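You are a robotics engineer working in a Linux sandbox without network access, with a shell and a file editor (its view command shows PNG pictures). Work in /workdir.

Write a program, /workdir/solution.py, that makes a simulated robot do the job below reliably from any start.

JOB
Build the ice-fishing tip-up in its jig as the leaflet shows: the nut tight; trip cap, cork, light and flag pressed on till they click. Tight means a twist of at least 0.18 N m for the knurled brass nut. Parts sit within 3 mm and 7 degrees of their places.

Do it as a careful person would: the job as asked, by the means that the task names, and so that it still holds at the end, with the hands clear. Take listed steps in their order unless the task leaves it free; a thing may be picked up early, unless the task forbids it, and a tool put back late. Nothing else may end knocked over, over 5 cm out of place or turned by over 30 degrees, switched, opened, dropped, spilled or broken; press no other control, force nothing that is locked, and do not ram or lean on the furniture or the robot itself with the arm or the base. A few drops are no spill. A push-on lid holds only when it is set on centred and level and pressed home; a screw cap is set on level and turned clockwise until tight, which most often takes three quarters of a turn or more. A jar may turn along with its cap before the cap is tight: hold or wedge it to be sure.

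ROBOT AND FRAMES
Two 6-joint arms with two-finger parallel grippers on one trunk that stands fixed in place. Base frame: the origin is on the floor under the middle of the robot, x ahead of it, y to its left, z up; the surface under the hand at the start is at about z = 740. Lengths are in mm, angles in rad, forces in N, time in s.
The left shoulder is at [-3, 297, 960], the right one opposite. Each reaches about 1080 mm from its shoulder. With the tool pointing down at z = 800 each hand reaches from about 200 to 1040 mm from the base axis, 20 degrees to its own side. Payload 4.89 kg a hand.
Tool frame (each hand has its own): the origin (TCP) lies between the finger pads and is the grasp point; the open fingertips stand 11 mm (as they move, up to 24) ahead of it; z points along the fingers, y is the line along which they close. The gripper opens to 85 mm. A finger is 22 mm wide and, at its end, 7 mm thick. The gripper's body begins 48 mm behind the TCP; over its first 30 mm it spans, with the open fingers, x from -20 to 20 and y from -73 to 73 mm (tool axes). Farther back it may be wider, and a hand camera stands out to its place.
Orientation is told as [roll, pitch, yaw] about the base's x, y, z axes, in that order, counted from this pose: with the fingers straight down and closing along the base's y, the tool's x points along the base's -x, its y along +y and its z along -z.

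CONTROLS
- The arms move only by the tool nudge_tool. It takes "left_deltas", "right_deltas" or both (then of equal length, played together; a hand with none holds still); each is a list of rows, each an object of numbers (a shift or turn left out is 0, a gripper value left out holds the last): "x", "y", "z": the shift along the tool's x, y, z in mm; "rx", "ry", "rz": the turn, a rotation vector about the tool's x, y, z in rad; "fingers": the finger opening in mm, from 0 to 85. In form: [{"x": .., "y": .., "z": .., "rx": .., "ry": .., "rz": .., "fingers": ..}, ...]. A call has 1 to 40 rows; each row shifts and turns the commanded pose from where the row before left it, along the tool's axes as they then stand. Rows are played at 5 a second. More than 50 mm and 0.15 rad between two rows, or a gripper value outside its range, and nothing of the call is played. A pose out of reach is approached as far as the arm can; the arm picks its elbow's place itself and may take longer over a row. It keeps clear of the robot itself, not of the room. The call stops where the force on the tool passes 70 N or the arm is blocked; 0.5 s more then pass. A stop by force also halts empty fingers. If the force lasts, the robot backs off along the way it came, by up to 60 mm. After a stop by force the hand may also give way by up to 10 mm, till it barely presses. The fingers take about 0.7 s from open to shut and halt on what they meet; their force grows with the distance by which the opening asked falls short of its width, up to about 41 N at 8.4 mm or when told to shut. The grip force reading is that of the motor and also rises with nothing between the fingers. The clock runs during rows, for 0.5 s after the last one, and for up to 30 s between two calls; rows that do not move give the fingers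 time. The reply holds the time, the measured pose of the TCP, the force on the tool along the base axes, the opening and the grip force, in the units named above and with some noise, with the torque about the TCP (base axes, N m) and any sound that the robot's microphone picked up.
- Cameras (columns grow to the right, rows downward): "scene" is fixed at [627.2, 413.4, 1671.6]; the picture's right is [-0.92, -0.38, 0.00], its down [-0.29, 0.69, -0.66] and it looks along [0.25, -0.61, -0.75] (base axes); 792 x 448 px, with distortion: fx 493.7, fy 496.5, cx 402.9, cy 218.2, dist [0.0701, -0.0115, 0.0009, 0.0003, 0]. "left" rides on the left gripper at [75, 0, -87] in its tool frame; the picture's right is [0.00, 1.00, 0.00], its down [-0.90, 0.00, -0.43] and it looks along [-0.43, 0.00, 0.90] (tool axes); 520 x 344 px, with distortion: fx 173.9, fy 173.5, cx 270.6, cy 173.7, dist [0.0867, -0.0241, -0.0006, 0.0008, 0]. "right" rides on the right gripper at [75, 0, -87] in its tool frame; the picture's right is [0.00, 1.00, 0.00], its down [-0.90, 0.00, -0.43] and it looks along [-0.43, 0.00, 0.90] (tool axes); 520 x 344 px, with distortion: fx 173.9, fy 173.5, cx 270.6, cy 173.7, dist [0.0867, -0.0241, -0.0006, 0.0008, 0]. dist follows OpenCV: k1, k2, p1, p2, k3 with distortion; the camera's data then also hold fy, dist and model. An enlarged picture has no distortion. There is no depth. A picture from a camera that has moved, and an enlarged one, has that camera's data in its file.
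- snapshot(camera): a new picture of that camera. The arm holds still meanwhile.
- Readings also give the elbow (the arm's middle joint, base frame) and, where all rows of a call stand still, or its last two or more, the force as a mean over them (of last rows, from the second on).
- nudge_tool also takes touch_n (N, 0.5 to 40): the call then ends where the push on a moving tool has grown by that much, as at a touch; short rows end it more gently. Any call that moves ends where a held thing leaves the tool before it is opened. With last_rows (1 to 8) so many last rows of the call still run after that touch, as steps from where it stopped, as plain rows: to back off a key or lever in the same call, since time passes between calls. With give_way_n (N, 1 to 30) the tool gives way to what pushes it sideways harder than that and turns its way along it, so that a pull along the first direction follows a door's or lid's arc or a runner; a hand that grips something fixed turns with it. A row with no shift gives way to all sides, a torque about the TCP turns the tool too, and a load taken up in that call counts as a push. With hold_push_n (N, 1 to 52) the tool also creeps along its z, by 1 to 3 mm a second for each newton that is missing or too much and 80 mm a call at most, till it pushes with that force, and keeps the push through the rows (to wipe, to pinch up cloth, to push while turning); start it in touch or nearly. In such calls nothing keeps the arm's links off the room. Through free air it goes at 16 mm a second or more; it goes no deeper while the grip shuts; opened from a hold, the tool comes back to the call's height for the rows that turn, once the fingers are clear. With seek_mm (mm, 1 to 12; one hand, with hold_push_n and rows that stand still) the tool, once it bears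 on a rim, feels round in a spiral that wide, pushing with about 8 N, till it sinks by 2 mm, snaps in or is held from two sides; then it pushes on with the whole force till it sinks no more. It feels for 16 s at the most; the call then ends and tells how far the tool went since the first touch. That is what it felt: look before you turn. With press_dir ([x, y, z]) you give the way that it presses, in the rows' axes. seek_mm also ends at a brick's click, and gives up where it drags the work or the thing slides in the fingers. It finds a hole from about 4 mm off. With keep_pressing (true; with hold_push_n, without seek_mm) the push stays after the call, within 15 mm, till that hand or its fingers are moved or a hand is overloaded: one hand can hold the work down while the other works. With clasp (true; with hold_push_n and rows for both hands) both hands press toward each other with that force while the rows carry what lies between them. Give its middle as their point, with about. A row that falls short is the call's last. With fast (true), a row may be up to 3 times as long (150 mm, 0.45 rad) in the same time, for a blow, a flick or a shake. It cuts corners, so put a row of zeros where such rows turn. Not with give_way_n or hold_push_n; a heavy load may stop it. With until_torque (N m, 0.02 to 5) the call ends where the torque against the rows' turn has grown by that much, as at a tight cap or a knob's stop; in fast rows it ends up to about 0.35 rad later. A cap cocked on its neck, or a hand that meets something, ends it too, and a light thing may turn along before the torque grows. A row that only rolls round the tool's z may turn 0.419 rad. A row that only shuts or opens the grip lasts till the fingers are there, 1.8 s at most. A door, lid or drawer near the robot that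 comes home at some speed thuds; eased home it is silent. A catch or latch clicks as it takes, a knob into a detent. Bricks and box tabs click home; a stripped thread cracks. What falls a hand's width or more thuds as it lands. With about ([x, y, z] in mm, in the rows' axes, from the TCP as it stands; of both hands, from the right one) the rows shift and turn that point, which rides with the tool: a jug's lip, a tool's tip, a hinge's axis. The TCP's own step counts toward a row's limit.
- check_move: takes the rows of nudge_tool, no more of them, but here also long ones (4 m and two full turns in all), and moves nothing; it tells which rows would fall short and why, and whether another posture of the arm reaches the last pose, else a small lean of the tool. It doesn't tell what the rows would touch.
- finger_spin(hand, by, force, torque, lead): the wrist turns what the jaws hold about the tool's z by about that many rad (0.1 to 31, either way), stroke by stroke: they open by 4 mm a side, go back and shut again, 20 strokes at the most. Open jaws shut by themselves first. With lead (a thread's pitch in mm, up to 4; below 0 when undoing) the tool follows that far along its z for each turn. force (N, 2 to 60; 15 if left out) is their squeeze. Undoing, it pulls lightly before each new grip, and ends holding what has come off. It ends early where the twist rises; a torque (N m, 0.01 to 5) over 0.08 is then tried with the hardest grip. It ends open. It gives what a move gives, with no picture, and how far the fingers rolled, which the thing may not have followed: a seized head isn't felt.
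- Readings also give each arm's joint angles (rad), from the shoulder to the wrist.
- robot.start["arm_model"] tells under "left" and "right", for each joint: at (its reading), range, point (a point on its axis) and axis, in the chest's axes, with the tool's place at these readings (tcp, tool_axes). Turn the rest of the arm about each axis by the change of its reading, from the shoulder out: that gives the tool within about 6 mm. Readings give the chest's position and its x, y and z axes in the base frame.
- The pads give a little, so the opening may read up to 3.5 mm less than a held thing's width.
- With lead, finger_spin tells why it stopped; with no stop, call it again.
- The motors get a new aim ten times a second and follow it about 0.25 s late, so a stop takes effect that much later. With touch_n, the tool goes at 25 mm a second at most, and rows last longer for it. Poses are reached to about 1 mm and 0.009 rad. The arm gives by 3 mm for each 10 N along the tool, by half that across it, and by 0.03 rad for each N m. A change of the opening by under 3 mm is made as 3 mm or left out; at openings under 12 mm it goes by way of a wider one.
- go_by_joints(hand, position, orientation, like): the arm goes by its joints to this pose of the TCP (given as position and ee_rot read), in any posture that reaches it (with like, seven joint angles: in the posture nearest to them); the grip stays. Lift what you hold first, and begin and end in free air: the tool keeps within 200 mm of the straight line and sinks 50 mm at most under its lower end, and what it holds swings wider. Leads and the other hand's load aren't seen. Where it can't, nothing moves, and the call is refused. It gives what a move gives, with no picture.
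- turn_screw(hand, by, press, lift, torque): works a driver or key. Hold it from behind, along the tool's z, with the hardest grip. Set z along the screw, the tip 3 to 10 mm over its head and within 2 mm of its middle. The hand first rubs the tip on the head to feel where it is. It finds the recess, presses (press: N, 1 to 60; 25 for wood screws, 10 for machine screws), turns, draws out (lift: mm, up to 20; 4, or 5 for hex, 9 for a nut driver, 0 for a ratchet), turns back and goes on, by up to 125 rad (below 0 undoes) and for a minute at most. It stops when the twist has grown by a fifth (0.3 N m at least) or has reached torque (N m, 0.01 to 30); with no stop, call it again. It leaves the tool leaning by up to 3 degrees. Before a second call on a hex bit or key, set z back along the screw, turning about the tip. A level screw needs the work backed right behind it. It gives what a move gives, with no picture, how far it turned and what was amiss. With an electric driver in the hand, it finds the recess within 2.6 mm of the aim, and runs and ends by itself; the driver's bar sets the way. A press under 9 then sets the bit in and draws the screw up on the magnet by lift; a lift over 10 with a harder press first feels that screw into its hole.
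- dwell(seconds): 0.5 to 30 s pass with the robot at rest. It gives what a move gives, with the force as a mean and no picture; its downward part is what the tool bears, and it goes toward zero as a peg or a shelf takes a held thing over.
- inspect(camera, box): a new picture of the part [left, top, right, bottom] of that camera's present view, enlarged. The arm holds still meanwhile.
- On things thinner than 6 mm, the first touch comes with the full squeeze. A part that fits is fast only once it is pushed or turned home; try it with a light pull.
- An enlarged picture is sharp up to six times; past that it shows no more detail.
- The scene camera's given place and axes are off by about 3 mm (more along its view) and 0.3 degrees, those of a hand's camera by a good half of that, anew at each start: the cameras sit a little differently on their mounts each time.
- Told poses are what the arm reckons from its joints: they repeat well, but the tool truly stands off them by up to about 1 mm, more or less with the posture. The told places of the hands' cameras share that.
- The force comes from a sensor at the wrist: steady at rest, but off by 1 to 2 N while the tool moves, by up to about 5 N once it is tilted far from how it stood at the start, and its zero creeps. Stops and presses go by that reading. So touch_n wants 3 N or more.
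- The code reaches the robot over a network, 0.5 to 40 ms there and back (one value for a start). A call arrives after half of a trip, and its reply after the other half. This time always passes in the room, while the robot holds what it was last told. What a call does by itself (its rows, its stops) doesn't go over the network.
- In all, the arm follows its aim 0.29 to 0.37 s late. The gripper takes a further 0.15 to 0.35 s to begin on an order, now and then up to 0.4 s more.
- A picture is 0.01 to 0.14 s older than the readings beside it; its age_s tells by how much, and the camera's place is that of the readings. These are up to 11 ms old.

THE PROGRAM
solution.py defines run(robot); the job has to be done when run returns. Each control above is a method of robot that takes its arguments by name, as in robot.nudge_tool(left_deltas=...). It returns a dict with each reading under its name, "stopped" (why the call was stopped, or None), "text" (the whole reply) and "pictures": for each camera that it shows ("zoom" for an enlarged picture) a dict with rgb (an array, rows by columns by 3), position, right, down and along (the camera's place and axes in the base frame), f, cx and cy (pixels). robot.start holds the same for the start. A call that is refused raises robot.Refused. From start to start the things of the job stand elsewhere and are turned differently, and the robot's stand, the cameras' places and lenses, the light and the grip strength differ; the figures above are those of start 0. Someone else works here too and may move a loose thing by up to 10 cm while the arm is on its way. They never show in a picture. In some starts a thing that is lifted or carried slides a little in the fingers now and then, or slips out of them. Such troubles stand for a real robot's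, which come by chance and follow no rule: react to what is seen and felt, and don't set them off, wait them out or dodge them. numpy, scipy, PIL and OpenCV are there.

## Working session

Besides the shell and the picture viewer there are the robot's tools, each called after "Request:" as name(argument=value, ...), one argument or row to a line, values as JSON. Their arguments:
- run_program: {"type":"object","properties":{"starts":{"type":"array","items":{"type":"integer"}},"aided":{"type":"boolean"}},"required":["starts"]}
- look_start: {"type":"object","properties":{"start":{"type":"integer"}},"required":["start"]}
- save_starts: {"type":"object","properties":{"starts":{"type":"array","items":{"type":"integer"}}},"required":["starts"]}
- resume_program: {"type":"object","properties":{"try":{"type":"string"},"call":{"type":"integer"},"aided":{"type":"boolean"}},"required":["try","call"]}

Start 0 reads:
clock: 0.0
left_position: [560.0, 11.8, 1079.7]
left_ee_rot: [0.0, 0.0, -0.002]
left_force: [0.0, 0.0, 0.0]
left_wrist_torque: [0.0, 0.0, 0.0]
left_width: 85.2
left_grip_force: 0.0
left_joint angles: [0.476, 0.339, 0.0, 1.332, 1.672, 1.571, 0.475]
left_elbow: [182.1, 348.8, 1361.0]
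right_position: [492.3, -592.3, 1050.4]
right_ee_rot: [0.0, 0.0, 0.002]
right_force: [0.0, 0.0, 0.0]
right_wrist_torque: [0.0, 0.0, 0.0]
right_width: 85.2
right_grip_force: 0.1
right_joint angles: [-0.67, -0.084, 0.0, 1.89, 1.806, 1.571, -0.672]
right_elbow: [35.9, -392.1, 1384.0]
chest position: [-0.2, -0.0, 960.0]
chest axes: [[1.0, 0.0, 0.0], [0.0, 1.0, 0.0], [0.0, 0.0, 1.0]]
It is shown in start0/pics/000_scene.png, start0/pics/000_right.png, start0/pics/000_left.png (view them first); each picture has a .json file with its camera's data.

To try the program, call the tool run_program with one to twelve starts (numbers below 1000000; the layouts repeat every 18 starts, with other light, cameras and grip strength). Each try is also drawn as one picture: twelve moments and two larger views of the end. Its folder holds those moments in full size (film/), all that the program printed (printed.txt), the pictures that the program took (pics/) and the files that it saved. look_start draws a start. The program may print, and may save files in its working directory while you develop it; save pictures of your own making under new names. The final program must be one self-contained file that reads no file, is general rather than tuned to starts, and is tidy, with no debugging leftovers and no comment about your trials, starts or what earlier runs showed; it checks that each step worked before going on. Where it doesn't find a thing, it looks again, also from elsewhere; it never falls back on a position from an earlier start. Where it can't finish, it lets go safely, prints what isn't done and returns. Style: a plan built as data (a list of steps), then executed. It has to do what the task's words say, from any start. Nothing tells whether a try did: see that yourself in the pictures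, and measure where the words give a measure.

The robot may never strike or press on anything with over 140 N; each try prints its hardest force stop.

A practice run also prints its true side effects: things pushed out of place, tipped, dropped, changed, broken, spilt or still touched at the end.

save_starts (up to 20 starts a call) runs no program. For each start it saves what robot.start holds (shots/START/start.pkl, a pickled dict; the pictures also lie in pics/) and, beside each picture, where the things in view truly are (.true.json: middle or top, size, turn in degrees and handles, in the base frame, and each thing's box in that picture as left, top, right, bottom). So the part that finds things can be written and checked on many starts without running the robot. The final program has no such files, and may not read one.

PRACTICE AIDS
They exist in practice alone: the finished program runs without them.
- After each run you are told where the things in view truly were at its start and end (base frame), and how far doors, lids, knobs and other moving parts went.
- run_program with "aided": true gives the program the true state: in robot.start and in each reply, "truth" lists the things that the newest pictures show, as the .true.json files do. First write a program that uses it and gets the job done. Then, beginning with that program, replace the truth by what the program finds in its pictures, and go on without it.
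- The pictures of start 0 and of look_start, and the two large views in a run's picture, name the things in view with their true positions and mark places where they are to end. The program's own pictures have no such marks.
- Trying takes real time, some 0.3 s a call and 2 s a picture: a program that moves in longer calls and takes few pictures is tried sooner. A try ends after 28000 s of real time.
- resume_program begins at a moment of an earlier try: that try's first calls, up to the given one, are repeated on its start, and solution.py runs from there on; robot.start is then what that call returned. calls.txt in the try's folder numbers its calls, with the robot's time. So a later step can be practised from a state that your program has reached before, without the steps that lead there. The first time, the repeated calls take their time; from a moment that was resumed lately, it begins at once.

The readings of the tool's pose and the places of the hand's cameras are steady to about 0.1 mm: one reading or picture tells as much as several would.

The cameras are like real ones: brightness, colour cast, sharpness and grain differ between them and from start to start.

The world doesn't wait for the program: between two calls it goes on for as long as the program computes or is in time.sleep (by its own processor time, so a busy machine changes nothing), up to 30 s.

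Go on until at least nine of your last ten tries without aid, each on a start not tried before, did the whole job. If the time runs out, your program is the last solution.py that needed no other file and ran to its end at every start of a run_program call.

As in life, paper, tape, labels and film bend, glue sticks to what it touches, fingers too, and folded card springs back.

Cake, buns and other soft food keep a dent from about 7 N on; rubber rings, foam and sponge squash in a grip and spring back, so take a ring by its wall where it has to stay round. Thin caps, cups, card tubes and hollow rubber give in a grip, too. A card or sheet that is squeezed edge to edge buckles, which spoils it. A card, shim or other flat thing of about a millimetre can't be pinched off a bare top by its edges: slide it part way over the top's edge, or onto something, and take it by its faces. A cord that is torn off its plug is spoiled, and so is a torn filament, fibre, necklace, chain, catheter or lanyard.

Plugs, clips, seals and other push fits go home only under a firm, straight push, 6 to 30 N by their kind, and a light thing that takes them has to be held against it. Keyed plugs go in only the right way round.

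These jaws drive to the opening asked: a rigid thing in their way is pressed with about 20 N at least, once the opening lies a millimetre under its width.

```bash
cd /workdir; ls -laR . | head -50; for f in start0/pics/*.json; do echo $f; cat $f; echo; done
```

```text
.:
total 16
drwxr-xr-x  4 agent agent 4096 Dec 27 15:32 .
drwxr-xr-x 22 root  root  4096 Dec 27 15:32 ..
drwxr-xr-x  2 agent agent 4096 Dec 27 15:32 pics
drwxr-xr-x  3 agent agent 4096 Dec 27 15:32 start0

./pics:
total 8
drwxr-xr-x 2 agent agent 4096 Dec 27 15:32 .
drwxr-xr-x 4 agent agent 4096 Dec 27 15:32 ..

./start0:
total 12
drwxr-xr-x 3 agent agent 4096 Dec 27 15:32 .
drwxr-xr-x 4 agent agent 4096 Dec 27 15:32 ..
drwxr-xr-x 2 agent agent 4096 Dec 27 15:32 pics

./start0/pics:
total 1108
drwxr-xr-x 2 agent agent   4096 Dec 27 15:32 .
drwxr-xr-x 3 agent agent   4096 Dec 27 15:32 ..
-rw-r--r-- 1 agent agent    269 Jan  1  1970 000_left.json
-rw-r--r-- 1 agent agent 285414 Jan  1  1970 000_left.png
-rw-r--r-- 1 agent agent    270 Jan  1  1970 000_right.json
-rw-r--r-- 1 agent agent 247348 Jan  1  1970 000_right.png
-rw-r--r-- 1 agent agent    273 Jan  1  1970 000_scene.json
-rw-r--r-- 1 agent agent 573609 Jan  1  1970 000_scene.png
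start0/pics/000_left.json
{"position": [485.9, 12.4, 1167.9], "right": [0.0022, 1.0, 0.0011], "down": [0.9024, -0.0024, 0.4308], "along": [0.4308, -0.0, -0.9024], "f": 173.9, "cx": 270.6, "cy": 173.7, "fy": 173.5, "dist": [0.0867, -0.0241, -0.0006, 0.0008, 0], "model": "radial", "age_s": 0.048}
start0/pics/000_right.json
{"position": [417.0, -592.7, 1137.8], "right": [-0.0002, 1.0, 0.0004], "down": [0.9023, 0.0, 0.4311], "along": [0.4311, 0.0004, -0.9023], "f": 173.9, "cx": 270.6, "cy": 173.7, "fy": 173.5, "dist": [0.0867, -0.0241, -0.0006, 0.0008, 0], "model": "radial", "age_s": 0.024}
start0/pics/000_scene.json
{"position": [627.2, 413.4, 1671.6], "right": [-0.9248, -0.3805, 0.0], "down": [-0.2856, 0.694, -0.6609], "along": [0.2515, -0.6112, -0.7504], "f": 493.7, "cx": 402.9, "cy": 218.2, "fy": 496.5, "dist": [0.0701, -0.0115, 0.0009, 0.0003, 0], "model": "radial", "age_s": 0.06}
```

View /workdir/start0/pics/000_scene.png

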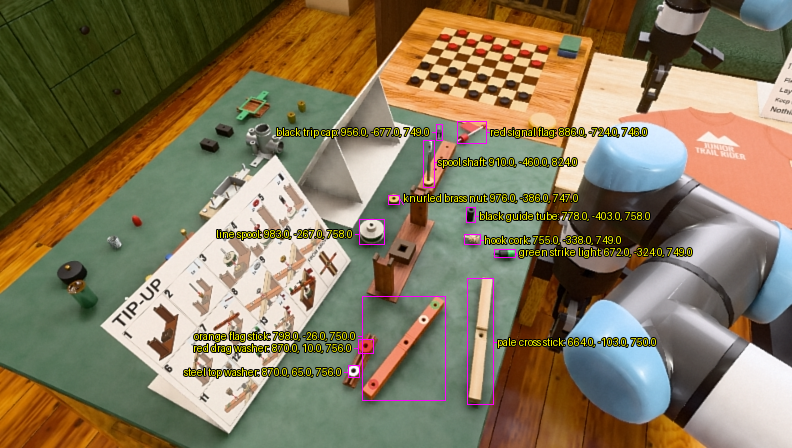

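View /workdir/start0/pics/000_right.png

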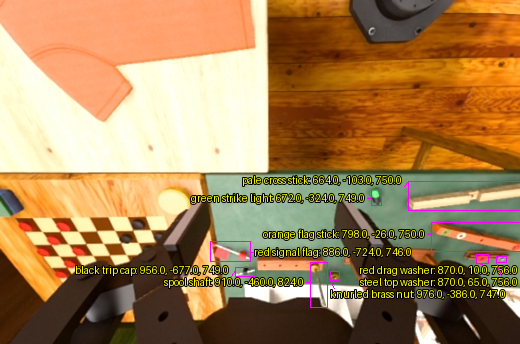

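View /workdir/start0/pics/000_left.png

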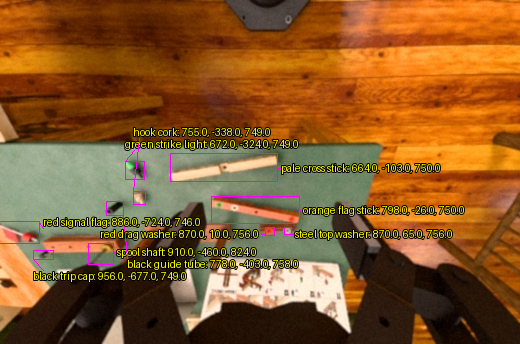

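Request:
save_starts(
  starts=[0,1,2,3,4,5,6,7,8,9,10,11,12,13,14,15,16,17],
)

```text
shots/0: start.pkl, pics/000_scene.true.json, pics/000_right.true.json, pics/000_left.true.json
shots/1: start.pkl, pics/000_scene.true.json, pics/000_right.true.json, pics/000_left.true.json
shots/2: start.pkl, pics/000_scene.true.json, pics/000_right.true.json, pics/000_left.true.json
shots/3: start.pkl, pics/000_scene.true.json, pics/000_right.true.json, pics/000_left.true.json
shots/4: start.pkl, pics/000_scene.true.json, pics/000_right.true.json, pics/000_left.true.json
shots/5: start.pkl, pics/000_scene.true.json, pics/000_right.true.json, pics/000_left.true.json
shots/6: start.pkl, pics/000_scene.true.json, pics/000_right.true.json, pics/000_left.true.json
shots/7: start.pkl, pics/000_scene.true.json, pics/000_right.true.json, pics/000_left.true.json
shots/8: start.pkl, pics/000_scene.true.json, pics/000_right.true.json, pics/000_left.true.json
shots/9: start.pkl, pics/000_scene.true.json, pics/000_right.true.json, pics/000_left.true.json
shots/10: start.pkl, pics/000_scene.true.json, pics/000_right.true.json, pics/000_left.true.json
shots/11: start.pkl, pics/000_scene.true.json, pics/000_right.true.json, pics/000_left.true.json
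shots/12: start.pkl, pics/000_scene.true.json, pics/000_right.true.json, pics/000_left.true.json
shots/13: start.pkl, pics/000_scene.true.json, pics/000_right.true.json, pics/000_left.true.json
shots/14: start.pkl, pics/000_scene.true.json, pics/000_right.true.json, pics/000_left.true.json
shots/15: start.pkl, pics/000_scene.true.json, pics/000_right.true.json, pics/000_left.true.json
shots/16: start.pkl, pics/000_scene.true.json, pics/000_right.true.json, pics/000_left.true.json
shots/17: start.pkl, pics/000_scene.true.json, pics/000_right.true.json, pics/000_left.true.json
```

```bash
cd /workdir; nproc; free -g; python3 -V; python3 -c "import cv2,scipy,numpy;print(cv2.__version__,scipy.__version__,numpy.__version__)"; pip list 2>/dev/null | head -50
```

```text
2
               total        used        free      shared  buff/cache   available
Mem:               3           0           3           0           0           3
Swap:              0           0           0
Python 3.13.15
4.12.0 1.16.1 2.3.5
```

```bash
cd /workdir; ls shots/0 shots/0/pics; cat shots/0/pics/000_scene.true.json; echo; python3 -c "
import pickle
d=pickle.load(open('shots/0/start.pkl','rb'))
for k,v in d.items():
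    if k=='pictures':
        for c,p in v.items(): print(c,{a:(b if a!='rgb' else b.shape) for a,b in p.items()})
    else: print(k,repr(v))
"
```

```text
shots/0:
pics
start.pkl

shots/0/pics:
000_left.json
000_left.png
000_left.true.json
000_right.json
000_right.png
000_right.true.json
000_scene.json
000_scene.png
000_scene.true.json
{"time_s": 0.0, "things": [{"name": "spool shaft", "centre": [910.0, -460.0, 824.0], "size": [28.0, 28.0, 159.0], "yaw": -90.0, "tilt": 0, "foot_top_z": [745.0, 904.0], "box": [423, 140, 434, 187]}, {"name": "line spool", "centre": [983.0, -267.0, 758.0], "size": [58.0, 58.0, 36.0], "yaw": -64.0, "tilt": 0, "foot_top_z": [740.0, 776.0], "box": [359, 219, 384, 244]}, {"name": "red drag washer", "centre": [870.0, 10.0, 756.0], "size": [28.0, 28.0, 4.0], "yaw": -90.0, "tilt": 0, "foot_top_z": [754.0, 758.0], "box": [358, 339, 373, 353]}, {"name": "black guide tube", "centre": [778.0, -403.0, 758.0], "size": [18.0, 18.0, 36.0], "yaw": -75.0, "tilt": 0, "foot_top_z": [740.0, 776.0], "box": [466, 207, 475, 222]}, {"name": "pale cross stick", "centre": [664.0, -103.0, 750.0], "size": [270.0, 22.0, 20.0], "yaw": 100.0, "tilt": 0, "foot_top_z": [740.0, 760.0], "box": [467, 278, 493, 404]}, {"name": "orange flag stick", "centre": [798.0, -26.0, 750.0], "size": [250.0, 22.0, 20.0], "yaw": 76.0, "tilt": 0, "foot_top_z": [740.0, 760.0], "box": [362, 296, 445, 400]}, {"name": "steel top washer", "centre": [870.0, 65.0, 756.0], "size": [22.0, 22.0, 4.0], "yaw": -90.0, "tilt": 0, "foot_top_z": [754.0, 758.0], "box": [348, 365, 359, 377]}, {"name": "knurled brass nut", "centre": [976.0, -386.0, 747.0], "size": [28.0, 28.0, 14.0], "yaw": -80.0, "tilt": 0, "foot_top_z": [740.0, 754.0], "box": [388, 195, 399, 204]}, {"name": "black trip cap", "centre": [956.0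, -677.0, 749.0], "size": [68.0, 16.0, 18.0], "yaw": 109.0, "tilt": 0, "foot_top_z": [740.0, 758.0], "box": [436, 124, 442, 140]}, {"name": "red signal flag", "centre": [886.0, -724.0, 746.0], "size": [61.0, 21.0, 128.0], "yaw": -23.0, "tilt": 96, "foot_top_z": [726.0, 765.0], "box": [457, 121, 486, 143]}, {"name": "green strike light", "centre": [672.0, -324.0, 749.0], "size": [18.0, 18.0, 49.0], "yaw": -155.0, "tilt": 91, "foot_top_z": [740.0, 758.0], "box": [494, 249, 515, 257]}, {"name": "hook cork", "centre": [755.0, -338.0, 749.0], "size": [21.0, 21.0, 36.0], "yaw": 11.0, "tilt": 86, "foot_top_z": [738.0, 761.0], "box": [464, 234, 480, 244]}]}
stopped None
text 'clock: 0.0\nleft_position: [560.0, 11.8, 1079.7]\nleft_ee_rot: [0.0, 0.0, -0.002]\nleft_force: [0.0, 0.0, 0.0]\nleft_wrist_torque: [0.0, 0.0, 0.0]\nleft_width: 85.2\nleft_grip_force: 0.0\nleft_joint angles: [0.476, 0.339, 0.0, 1.332, 1.672, 1.571, 0.475]\nleft_elbow: [182.1, 348.8, 1361.0]\nright_position: [492.3, -592.3, 1050.4]\nright_ee_rot: [0.0, 0.0, 0.002]\nright_force: [0.0, 0.0, 0.0]\nright_wrist_torque: [0.0, 0.0, 0.0]\nright_width: 85.2\nright_grip_force: 0.1\nright_joint angles: [-0.67, -0.084, 0.0, 1.89, 1.806, 1.571, -0.672]\nright_elbow: [35.9, -392.1, 1384.0]\nchest position: [-0.2, -0.0, 960.0]\nchest axes: [[1.0, 0.0, 0.0], [0.0, 1.0, 0.0], [0.0, 0.0, 1.0]]'
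clock 0.0
left_position [560.0, 11.8, 1079.7]
left_ee_rot [0.0, 0.0, -0.002]
left_force [0.0, 0.0, 0.0]
left_wrist_torque [0.0, 0.0, 0.0]
left_width 85.2
left_grip_force 0.0
left_joint angles [0.476, 0.339, 0.0, 1.332, 1.672, 1.571, 0.475]
left_elbow [182.1, 348.8, 1361.0]
right_position [492.3, -592.3, 1050.4]
right_ee_rot [0.0, 0.0, 0.002]
right_force [0.0, 0.0, 0.0]
right_wrist_torque [0.0, 0.0, 0.0]
right_width 85.2
right_grip_force 0.1
right_joint angles [-0.67, -0.084, 0.0, 1.89, 1.806, 1.571, -0.672]
right_elbow [35.9, -392.1, 1384.0]
chest position [-0.2, -0.0, 960.0]
chest axes [[1.0, 0.0, 0.0], [0.0, 1.0, 0.0], [0.0, 0.0, 1.0]]
scene {'position': array([ 627.2,  413.4, 1671.6]), 'right': array([-0.9248, -0.3805,  0.    ]), 'down': array([-0.2856,  0.694 , -0.6609]), 'along': array([ 0.2515, -0.6112, -0.7504]), 'f': 493.7, 'cx': 402.9, 'cy': 218.2, 'fy': 496.5, 'dist': array([ 0.0701, -0.0115,  0.0009,  0.0003,  0.    ]), 'model': 'radial', 'age_s': 0.06, 'rgb': (448, 792, 3)}
right {'position': array([ 417. , -592.7, 1137.8]), 'right': array([-2.e-04,  1.e+00,  4.e-04]), 'down': array([0.9023, 0.    , 0.4311]), 'along': array([ 4.311e-01,  4.000e-04, -9.023e-01]), 'f': 173.9, 'cx': 270.6, 'cy': 173.7, 'fy': 173.5, 'dist': array([ 0.0867, -0.0241, -0.0006,  0.0008,  0.    ]), 'model': 'radial', 'age_s': 0.024, 'rgb': (344, 520, 3)}
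left {'position': array([ 485.9,   12.4, 1167.9]), 'right': array([0.0022, 1.    , 0.0011]), 'down': array([ 0.9024, -0.0024,  0.4308]), 'along': array([ 0.4308, -0.    , -0.9024]), 'f': 173.9, 'cx': 270.6, 'cy': 173.7, 'fy': 173.5, 'dist': array([ 0.0867, -0.0241, -0.0006,  0.0008,  0.    ]), 'model': 'radial', 'age_s': 0.048, 'rgb': (344, 520, 3)}
arm_model {'left': {'at': [0.4756, 0.33859, 0.0, 1.33204, 1.67133, 1.57132, 0.47456], 'range': [[-2.96706, 2.96706], [-1.65806, 1.95477], [0.0, 0.0], [0.03491, 2.86234], [-1.15192, 4.76475], [-2.96706, 2.96706], [-3.05433, 3.05433]], 'point': [[60.0, 420.0, 0.0], [-3.2, 297.3, 0.0], [-3.2, 297.3, 0.0], [182.3, 349.1, 400.9], [529.1, 170.5, 361.8], [470.9, 57.6, 361.8], [559.9, 11.8, 261.8]], 'axis': [[0.0, 0.0, -1.0], [0.4579, 0.889, 0.0], [0.0, 0.0, 0.0], [0.4579, 0.889, 0.0], [-0.4579, -0.889, 0.0], [0.889, -0.4579, 0.0007], [-0.0008, -0.0002, 1.0]], 'slides': [False, False, False, False, False, False, False], 'tcp': [560.0, 11.9, 119.8], 'tool_axes': [[-1.0, 0.0012, -0.0008], [0.0012, 1.0, 0.0002], [0.0008, 0.0002, -1.0]]}, 'right': {'at': [-0.6709, -0.08395, 0.0, 1.88949, 1.80624, 1.57062, -0.67195], 'range': [[-2.96706, 2.96706], [-1.65806, 1.95477], [0.0, 0.0], [0.03491, 2.86234], [-1.15192, 4.76475], [-2.96706, 2.96706], [-3.05433, 3.05433]], 'point': [[60.0, -420.0, 0.0], [145.8, -311.9, 0.0], [145.8, -311.9, 0.0], [36.4, -392.4, 423.5], [335.1, -629.4, 332.3], [414.0, -529.9, 332.3], [492.4, -592.1, 232.4]], 'axis': [[0.0, 0.0, 1.0], [0.6217, 0.7833, 0.0], [0.0, 0.0, 0.0], [0.6217, 0.7833, 0.0], [-0.6217, -0.7833, 0.0], [-0.7833, 0.6217, -0.0006], [0.0006, -0.0002, -1.0]], 'slides': [False, False, False, False, False, False, False], 'tcp': [492.5, -592.1, 90.3], 'tool_axes': [[-1.0, -0.0011, -0.0006], [-0.0011, 1.0,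 -0.0002], [0.0006, -0.0002, -1.0]]}}
```

```bash
cd /workdir; python3 -c "
from PIL import Image
for j in range(3):
    W=Image.new('RGB',(792*2,448*3))
    for i in range(6):
        W.paste(Image.open(f'shots/{j*6+i}/pics/000_scene.png'),((i%2)*792,(i//2)*448))
    W.save(f'pics/all{j}.png')
"
```

```text
(no output)
```

View /workdir/pics/all0.png

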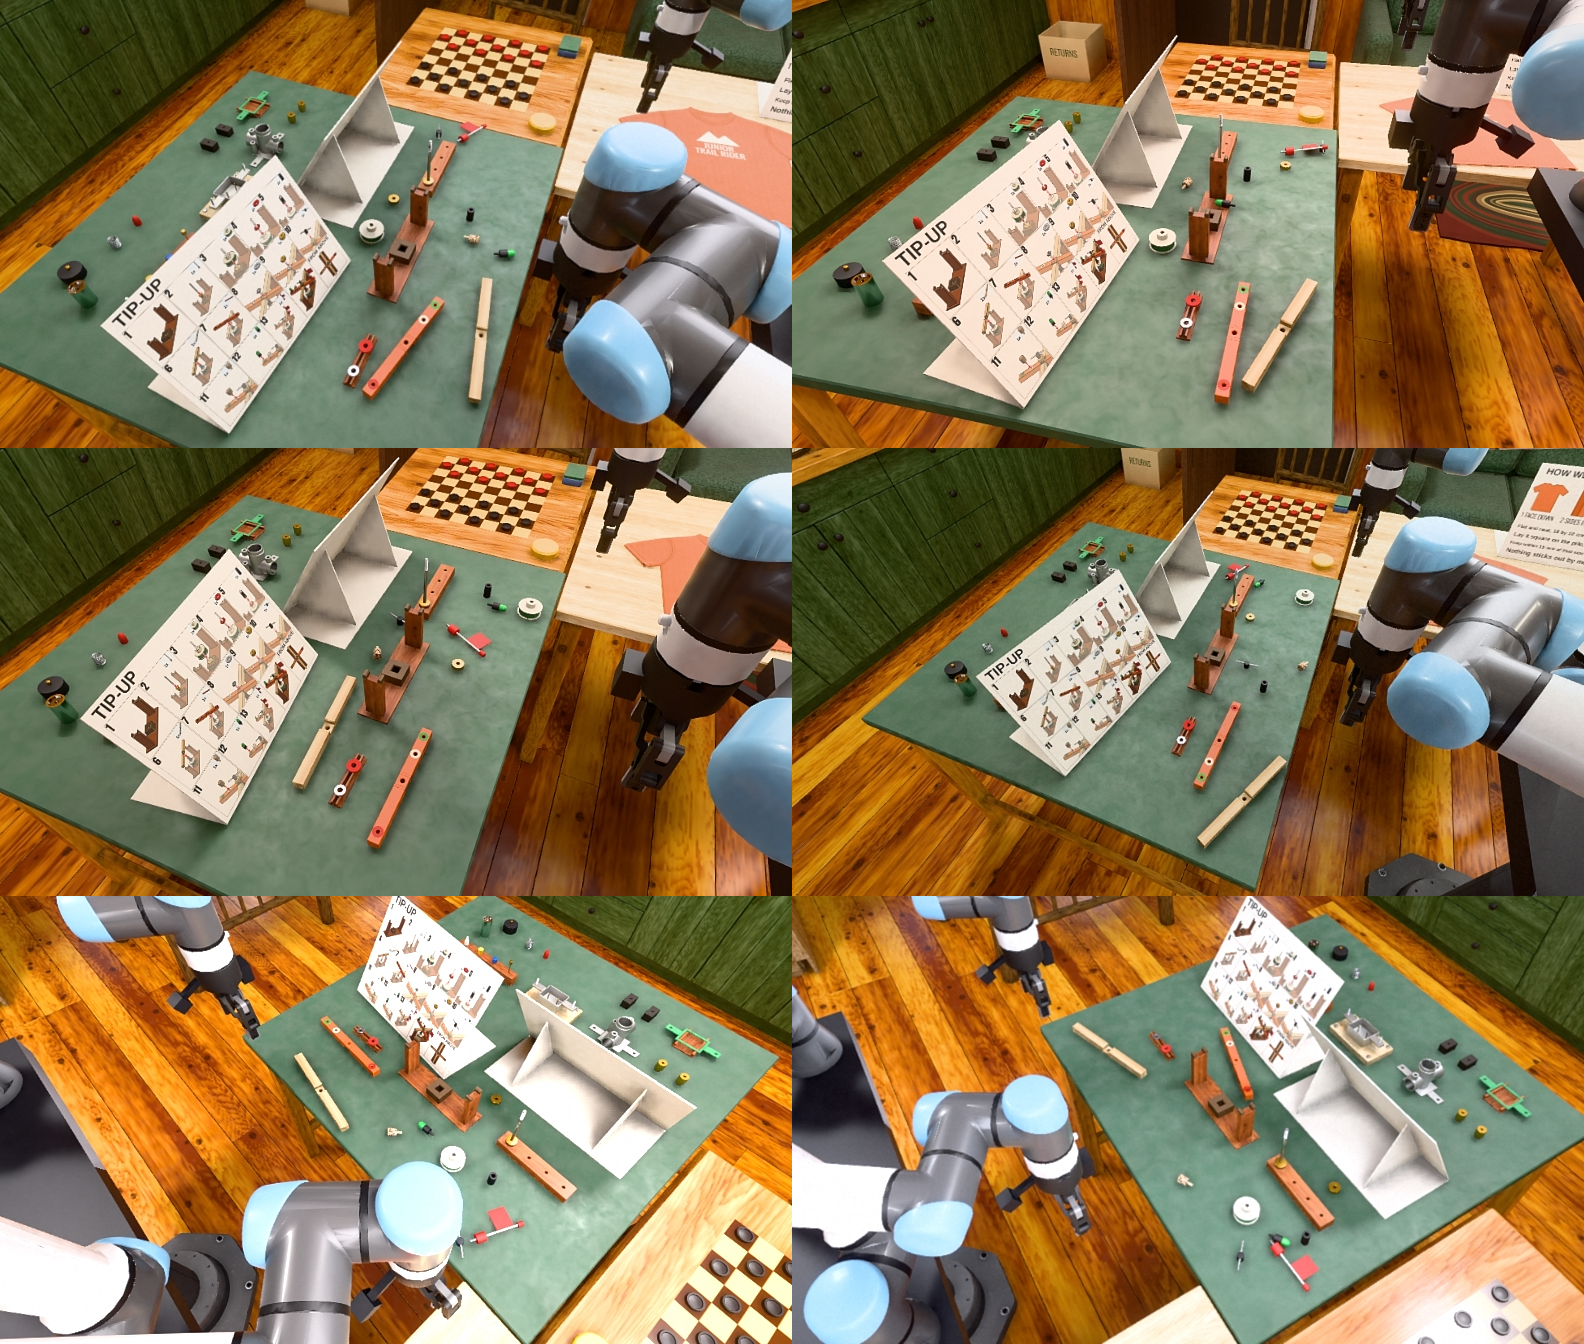

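View /workdir/pics/all1.png

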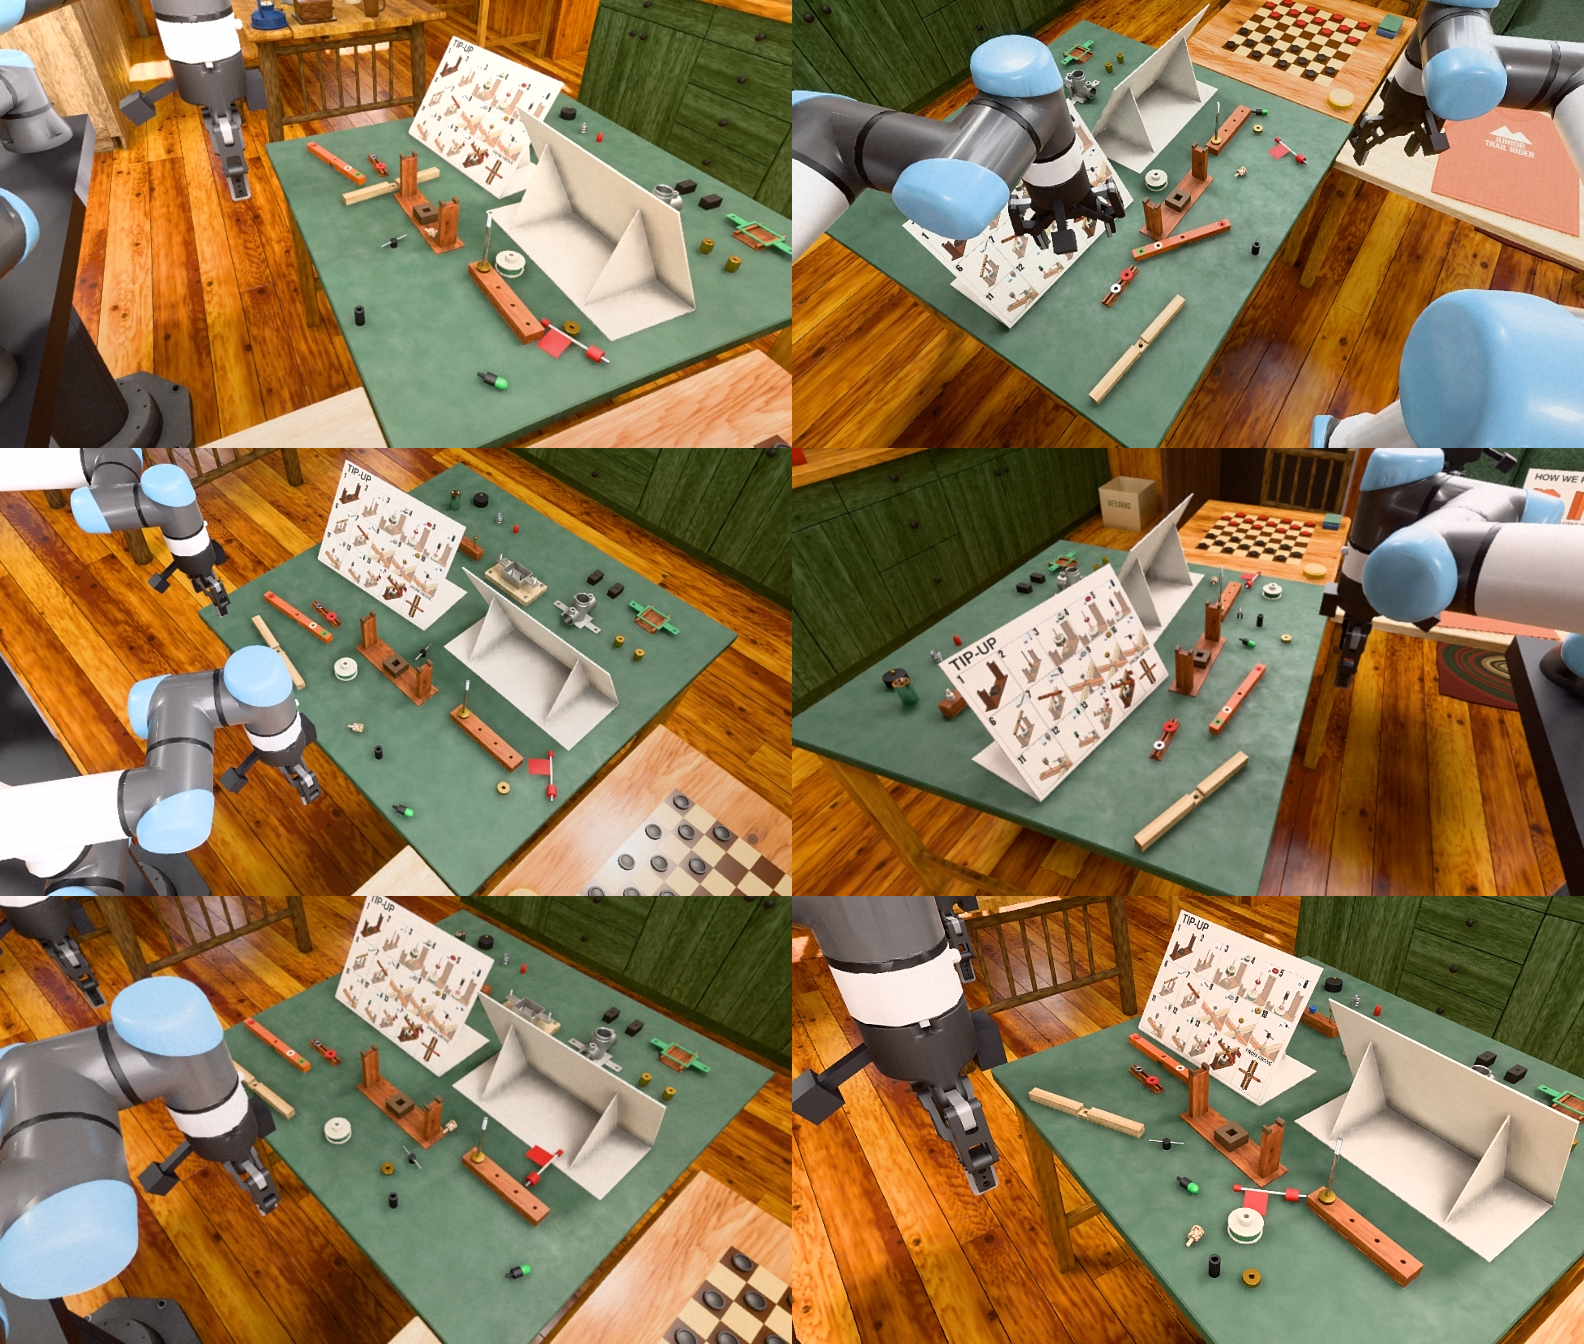

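View /workdir/pics/all2.png

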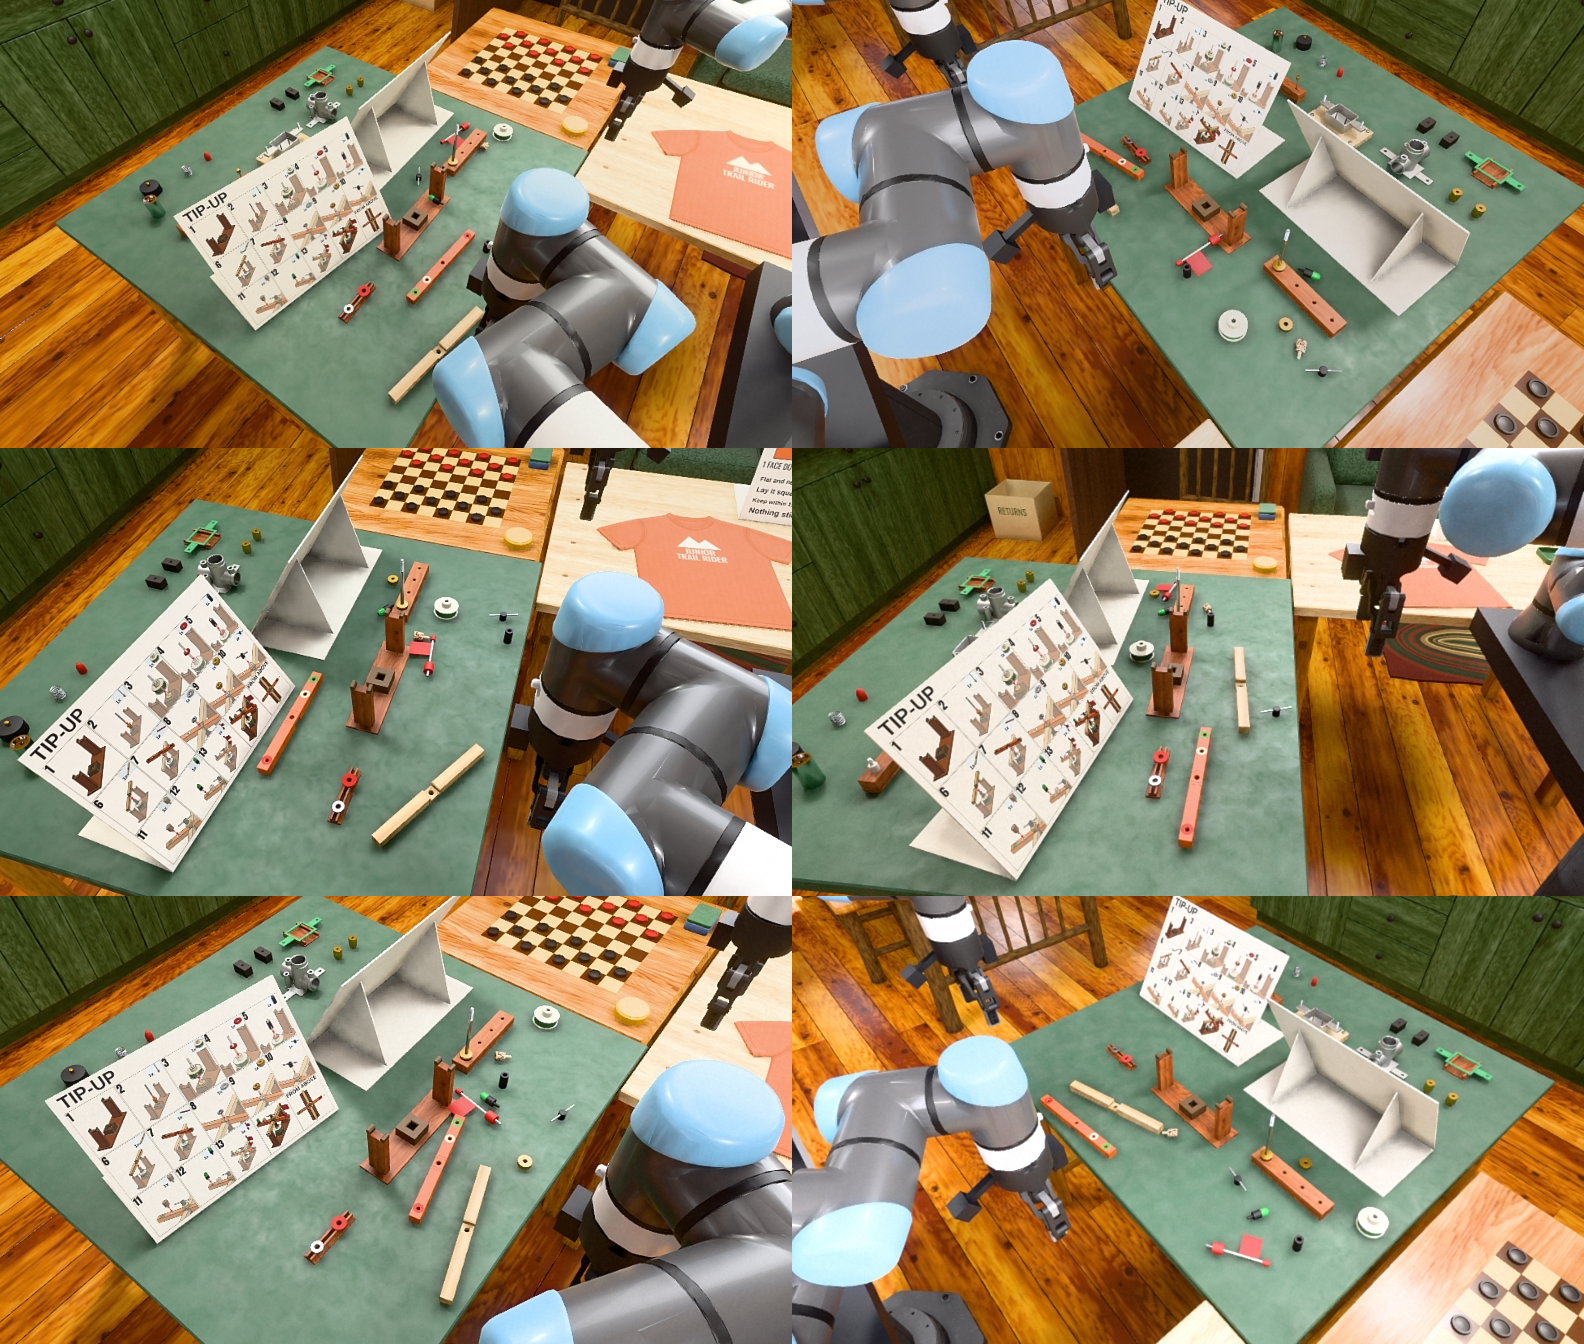

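```bash
cd /workdir; python3 -c "
import json,pickle
T={}
for s in range(18):
    th={}
    for c in ['scene','left','right']:
        for t in json.load(open(f'shots/{s}/pics/000_{c}.true.json'))['things']: th[t['name']]=t
    T[s]=th
    d=pickle.load(open(f'shots/{s}/start.pkl','rb'))
    print(s,d['left_position'],d['left_ee_rot'],d['right_position'],d['right_ee_rot'],d['chest position'],d['pictures']['scene']['position'],d['pictures']['scene']['f'],d['pictures']['left']['f'],d['pictures']['right']['f'], d['pictures']['left']['rgb'].shape)
for n in T[0]:
    print(n)
    print(' | '.join(f\"{s}:\"+(str([int(x) for x in T[s][n]['centre']])+f\" {T[s][n]['yaw']:.0f} {T[s][n]['tilt']}\" if n in T[s] else '-') for s in range(18)))
print(set(n for s in T for n in T[s]))
"
cat > solution.py <<'E'
def run(robot):
    robot.inspect(camera="scene", box=[100,150,260,290])
    robot.inspect(camera="scene", box=[200,150,360,290])
    robot.inspect(camera="scene", box=[130,280,290,430])
    robot.inspect(camera="scene", box=[220,230,360,370])
    robot.inspect(camera="scene", box=[340,180,460,310])
    robot.inspect(camera="scene", box=[330,280,500,410])
    r=robot.inspect(camera="scene", box=[410,110,530,270])
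    print(r['text'])
    print({k:(v if k!='rgb' else v.shape) for k,v in r['pictures']['zoom'].items()})
E
```

```text
0 [560.0, 11.8, 1079.7] [0.0, 0.0, -0.002] [492.3, -592.3, 1050.4] [0.0, 0.0, 0.002] [-0.2, -0.0, 960.0] [ 627.2  413.4 1671.6] 493.7 173.9 173.9 (344, 520, 3)
1 [558.5, 45.6, 1062.4] [0.002, 0.0, 0.0] [534.0, -493.9, 1099.6] [0.0, 0.0, 0.0] [-0.1, 0.1, 960.1] [ 721.9  635.9 1461.6] 500.9 173.9 173.9 (344, 520, 3)
2 [472.3, 40.5, 1115.2] [-0.002, 0.0, 0.0] [558.9, -463.0, 1057.3] [0.0, -0.002, -0.002] [0.1, 0.1, 959.9] [ 591.9  416.5 1586. ] 492.6 173.9 173.9 (344, 520, 3)
3 [558.6, 46.6, 1080.6] [0.0, 0.0, 0.0] [605.0, -488.7, 1044.5] [0.0, 0.0, -0.002] [-0.0, -0.1, 960.0] [ 651.6  505.2 1610.7] 395.0 173.9 173.9 (344, 520, 3)
4 [560.5, -25.4, 1042.1] [-0.002, -0.002, 0.0] [491.8, -611.8, 1042.3] [0.0, -0.002, 0.0] [0.0, 0.1, 960.0] [ 393.3 -697.1 1684.1] 429.8 173.9 173.9 (344, 520, 3)
5 [560.5, 0.9, 1081.0] [0.0, 0.0, 0.0] [419.4, -482.8, 1056.6] [0.0, 0.0, 0.0] [-0.1, -0.1, 960.0] [  342.6 -1018.6  1957.2] 602.3 173.9 173.9 (344, 520, 3)
6 [472.2, 47.9, 1134.9] [0.0, 0.0, 0.0] [489.8, -494.1, 1106.9] [-0.002, 0.0, 0.0] [-0.0, 0.1, 960.0] [  473.9 -1081.3  1437.8] 496.1 173.9 173.9 (344, 520, 3)
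7 [473.3, 32.8, 1132.3] [0.0, -0.002, 0.0] [543.4, -498.3, 1106.1] [-0.002, -0.002, -0.002] [-0.0, -0.1, 960.1] [  63.6  -51.  1689.8] 460.6 173.9 173.9 (344, 520, 3)
8 [559.2, -35.4, 1080.6] [0.0, 0.0, 0.0] [439.8, -497.3, 1114.5] [-0.002, 0.0, -0.004] [0.1, -0.1, 960.0] [ 279.3 -953.6 2008.6] 603.4 173.9 173.9 (344, 520, 3)
9 [559.5, 29.9, 1035.9] [0.0, 0.0, 0.0] [442.1, -447.6, 1111.2] [0.0, 0.0, -0.002] [-0.0, 0.0, 960.0] [ 590.1  617.5 1466.4] 447.3 173.9 173.9 (344, 520, 3)
10 [470.7, 58.0, 1131.4] [0.0, 0.0, 0.0] [479.3, -397.7, 1075.2] [-0.002, 0.0, 0.0] [0.0, -0.0, 960.0] [ 407.7 -779.7 1640.2] 486.7 173.9 173.9 (344, 520, 3)
11 [561.2, 2.2, 1071.3] [-0.002, 0.002, 0.003] [403.9, -505.1, 1124.5] [-0.003, -0.002, 0.0] [-0.0, -0.1, 959.9] [ 343.1 -924.7 1473.9] 551.0 173.9 173.9 (344, 520, 3)
12 [556.9, 64.3, 1045.5] [0.0, 0.0, 0.0] [558.4, -508.6, 1035.3] [0.0, 0.0, 0.0] [-0.0, 0.1, 960.2] [ 510.2  374.6 1654.3] 437.0 173.9 173.9 (344, 520, 3)
13 [552.2, 96.3, 1046.6] [0.0, 0.0, 0.0] [532.9, -413.0, 1127.1] [-0.002, 0.0, 0.0] [-0.1, -0.1, 960.2] [ 445.4 -768.9 1673.7] 483.2 173.9 173.9 (344, 520, 3)
14 [560.2, 13.3, 1075.3] [-0.002, 0.0, 0.0] [560.7, -552.7, 1118.0] [-0.002, -0.002, 0.0] [-0.0, 0.1, 960.0] [ 621.4  374.3 1662. ] 550.0 173.9 173.9 (344, 520, 3)
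15 [560.5, 5.0, 1061.8] [0.0, 0.0, 0.0] [484.3, -397.4, 1098.8] [-0.002, 0.0, 0.0] [-0.1, -0.0, 960.0] [ 733.7  614.9 1449.9] 491.0 173.9 173.9 (344, 520, 3)
16 [474.0, -16.9, 1125.1] [0.0, 0.0, 0.0] [512.7, -508.8, 1126.7] [-0.002, 0.0, 0.002] [-0.1, -0.2, 960.0] [ 488.1  285.3 1701.3] 579.4 173.9 173.9 (344, 520, 3)
17 [554.8, -76.6, 1094.3] [0.0, 0.002, 0.0] [428.0, -484.0, 1032.5] [0.0, 0.0, 0.003] [0.2, -0.1, 959.9] [ 333.9 -921.7 1689.1] 515.3 173.9 173.9 (344, 520, 3)
spool shaft
0:[910, -460, 824] -90 0 | 1:[910, -460, 824] -90 0 | 2:[910, -460, 824] -90 0 | 3:[910, -460, 824] -90 0 | 4:[910, -510, 824] -90 0 | 5:[910, -460, 824] -90 0 | 6:[910, -460, 824] -90 0 | 7:[969, -318, 824] -45 0 | 8:[910, -460, 824] -90 0 | 9:[910, -460, 824] -90 0 | 10:[910, -460, 824] -90 0 | 11:[910, -560, 824] -90 0 | 12:[910, -460, 824] -90 0 | 13:[910, -460, 824] -90 0 | 14:[910, -560, 824] -90 0 | 15:[910, -460, 824] -90 0 | 16:[910, -510, 824] -90 0 | 17:[910, -510, 824] -90 0
line spool
0:[983, -267, 758] -64 0 | 1:[975, -147, 758] -72 0 | 2:[667, -564, 758] 9 0 | 3:[706, -604, 758] 113 0 | 4:[779, -445, 758] -78 0 | 5:[780, -513, 758] 164 0 | 6:[977, -455, 758] 70 0 | 7:[879, -131, 758] -12 0 | 8:[789, -154, 758] 142 0 | 9:[792, -639, 758] -168 0 | 10:[739, -193, 758] -77 0 | 11:[771, -512, 758] -163 0 | 12:[858, -679, 758] -139 0 | 13:[750, -497, 758] 88 0 | 14:[811, -600, 758] -5 0 | 15:[976, -315, 758] 3 0 | 16:[836, -740, 758] -91 0 | 17:[960, -757, 758] 70 0
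red drag washer
0:[870, 10, 756] -90 0 | 1:[870, 10, 756] -90 0 | 2:[870, 10, 756] -90 0 | 3:[870, 10, 756] -90 0 | 4:[870, -40, 756] -90 0 | 5:[870, 10, 756] -90 0 | 6:[870, 10, 756] -90 0 | 7:[608, -14, 756] -45 0 | 8:[870, 10, 756] -90 0 | 9:[870, 10, 756] -90 0 | 10:[870, 10, 756] -90 0 | 11:[870, -90, 756] -90 0 | 12:[870, 10, 756] -90 0 | 13:[870, 10, 756] -90 0 | 14:[870, -90, 756] -90 0 | 15:[870, 10, 756] -90 0 | 16:[870, -40, 756] -90 0 | 17:[870, -40, 756] -90 0
black guide tube
0:[778, -403, 758] -75 0 | 1:[833, -438, 758] -7 0 | 2:[783, -583, 758] 165 0 | 3:[728, -181, 758] -142 0 | 4:[808, -542, 758] -161 0 | 5:[849, -637, 758] -11 0 | 6:[644, -475, 758] -150 0 | 7:[611, -325, 758] -37 0 | 8:[693, -399, 758] -24 0 | 9:[787, -458, 758] 163 0 | 10:[714, -412, 758] -100 0 | 11:[678, -545, 758] 133 0 | 12:[694, -262, 758] 168 0 | 13:[751, -343, 758] 116 0 | 14:[650, -544, 758] -85 0 | 15:[826, -471, 758] 157 0 | 16:[811, -507, 758] -57 0 | 17:[808, -693, 758] -148 0
pale cross stick
0:[664, -103, 750] 100 0 | 1:[700, 35, 750] 70 0 | 2:[961, -50, 750] -84 0 | 3:[683, 133, 750] 66 0 | 4:[662, -73, 750] -100 0 | 5:[735, 94, 750] 107 0 | 6:[868, -81, 750] -174 0 | 7:[440, -21, 750] -51 0 | 8:[692, 13, 750] -99 0 | 9:[759, 148, 750] 64 0 | 10:[673, 53, 750] 96 0 | 11:[703, -90, 750] -64 0 | 12:[654, 31, 750] -101 0 | 13:[712, 28, 750] -88 0 | 14:[719, -113, 750] -120 0 | 15:[734, -221, 750] -84 0 | 16:[683, -171, 750] 108 0 | 17:[751, -155, 750] 107 0
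orange flag stick
0:[798, -26, 750] 76 0 | 1:[782, 69, 750] 90 0 | 2:[772, 4, 750] 89 0 | 3:[783, 23, 750] -93 0 | 4:[814, -3, 750] -92 0 | 5:[1009, -127, 750] -108 0 | 6:[765, 88, 750] 108 0 | 7:[679, -160, 750] -81 0 | 8:[803, 77, 750] 98 0 | 9:[757, -140, 750] -101 0 | 10:[790, 139, 750] 95 0 | 11:[941, -30, 750] 93 0 | 12:[759, -158, 750] -95 0 | 13:[798, 70, 750] 105 0 | 14:[1030, -189, 750] 88 0 | 15:[798, 50, 750] 89 0 | 16:[800, -250, 750] 104 0 | 17:[649, -145, 750] 97 0
steel top washer
0:[870, 65, 756] -90 0 | 1:[870, 65, 756] -90 0 | 2:[870, 65, 756] -90 0 | 3:[869, 56, 756] -90 0 | 4:[870, 15, 756] -90 0 | 5:[870, 65, 756] -90 0 | 6:[870, 65, 756] -90 0 | 7:[579, 14, 756] -43 0 | 8:[870, 65, 756] -90 0 | 9:[870, 65, 756] -90 0 | 10:[870, 65, 756] -90 0 | 11:[870, -35, 756] -90 0 | 12:[870, 65, 756] -90 0 | 13:[870, 65, 756] -90 0 | 14:[870, -35, 756] -90 0 | 15:[870, 65, 756] -90 0 | 16:[870, 17, 756] -86 0 | 17:[870, 11, 756] -93 0
knurled brass nut
0:[976, -386, 747] -80 0 | 1:[742, -513, 747] 40 0 | 2:[772, -318, 747] -90 0 | 3:[845, -442, 747] -146 0 | 4:[984, -400, 747] -24 0 | 5:[986, -568, 747] -88 0 | 6:[984, -641, 747] 33 0 | 7:[1009, -456, 747] 48 0 | 8:[846, -651, 747] -170 0 | 9:[701, -408, 747] -134 0 | 10:[758, -345, 747] -125 0 | 11:[714, -591, 747] 175 0 | 12:[710, -460, 747] 125 0 | 13:[836, -561, 747] 122 0 | 14:[967, -666, 747] -168 0 | 15:[1001, -597, 747] 61 0 | 16:[673, -359, 747] -95 0 | 17:[972, -573, 747] 73 0
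black trip cap
0:[956, -677, 749] 109 0 | 1:[650, -625, 749] 95 0 | 2:[950, -400, 749] 161 0 | 3:[795, -246, 749] -175 0 | 4:[652, -591, 749] 53 0 | 5:[708, -596, 749] -133 0 | 6:[783, -296, 749] -167 0 | 7:- | 8:[975, -248, 749] -170 0 | 9:[851, -476, 749] -76 0 | 10:[814, -360, 749] 82 0 | 11:[782, -270, 749] -45 0 | 12:[968, -371, 749] -58 0 | 13:[826, -670, 749] 141 0 | 14:[674, -614, 749] -162 0 | 15:[656, -151, 749] 21 0 | 16:[670, -506, 749] 76 0 | 17:[827, -506, 749] -102 0
red signal flag
0:[886, -724, 746] -23 96 | 1:[704, -613, 750] -78 84 | 2:[774, -419, 746] -116 93 | 3:[980, -663, 746] -21 93 | 4:[735, -612, 746] 67 93 | 5:[805, -663, 746] 2 93 | 6:[953, -671, 746] -160 93 | 7:[896, -503, 746] 112 93 | 8:[938, -687, 746] 131 93 | 9:[889, -700, 746] -6 93 | 10:[1006, -545, 748] 92 91 | 11:[841, -494, 746] -138 93 | 12:[959, -592, 746] 167 93 | 13:[810, -333, 749] -92 95 | 14:[827, -438, 748] 9 93 | 15:[978, -624, 746] -9 93 | 16:[823, -400, 748] 78 93 | 17:[723, -618, 746] 33 93
green strike light
0:[672, -324, 749] -155 91 | 1:[866, -306, 754] -5 91 | 2:[745, -544, 749] -179 91 | 3:[866, -626, 749] 66 91 | 4:[790, -343, 749] 93 91 | 5:[802, -606, 749] 29 91 | 6:[799, -678, 749] -50 91 | 7:[1078, -483, 749] -107 91 | 8:[643, -538, 749] -65 91 | 9:[797, -356, 749] 162 91 | 10:[791, -671, 749] -22 91 | 11:[751, -378, 749] -80 91 | 12:[879, -322, 754] -5 91 | 13:[959, -506, 749] -64 91 | 14:[950, -557, 749] 57 91 | 15:[951, -509, 749] 39 91 | 16:[807, -449, 749] -7 91 | 17:[799, -593, 749] -19 91
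hook cork
0:[755, -338, 749] 11 86 | 1:[977, -369, 749] 153 86 | 2:[958, -283, 749] 24 86 | 3:[643, -307, 749] 168 86 | 4:[725, -297, 749] 32 86 | 5:[703, -377, 749] -140 86 | 6:[872, -299, 754] -178 86 | 7:[856, -357, 749] -166 86 | 8:[698, -305, 749] -155 86 | 9:[986, -640, 749] -176 86 | 10:[932, -354, 749] -102 86 | 11:[689, -478, 749] -80 86 | 12:[874, -596, 749] -165 86 | 13:[822, -615, 749] -54 86 | 14:[843, -493, 749] -107 86 | 15:[839, -531, 749] -165 86 | 16:[852, -574, 749] -66 86 | 17:[800, -306, 749] 40 86
{'hook cork', 'red signal flag', 'tip-up leaflet', 'spool shaft', 'black guide tube', 'pale cross stick', 'green strike light', 'line spool', 'steel top washer', 'black trip cap', 'orange flag stick', 'knurled brass nut', 'red drag washer'}
```

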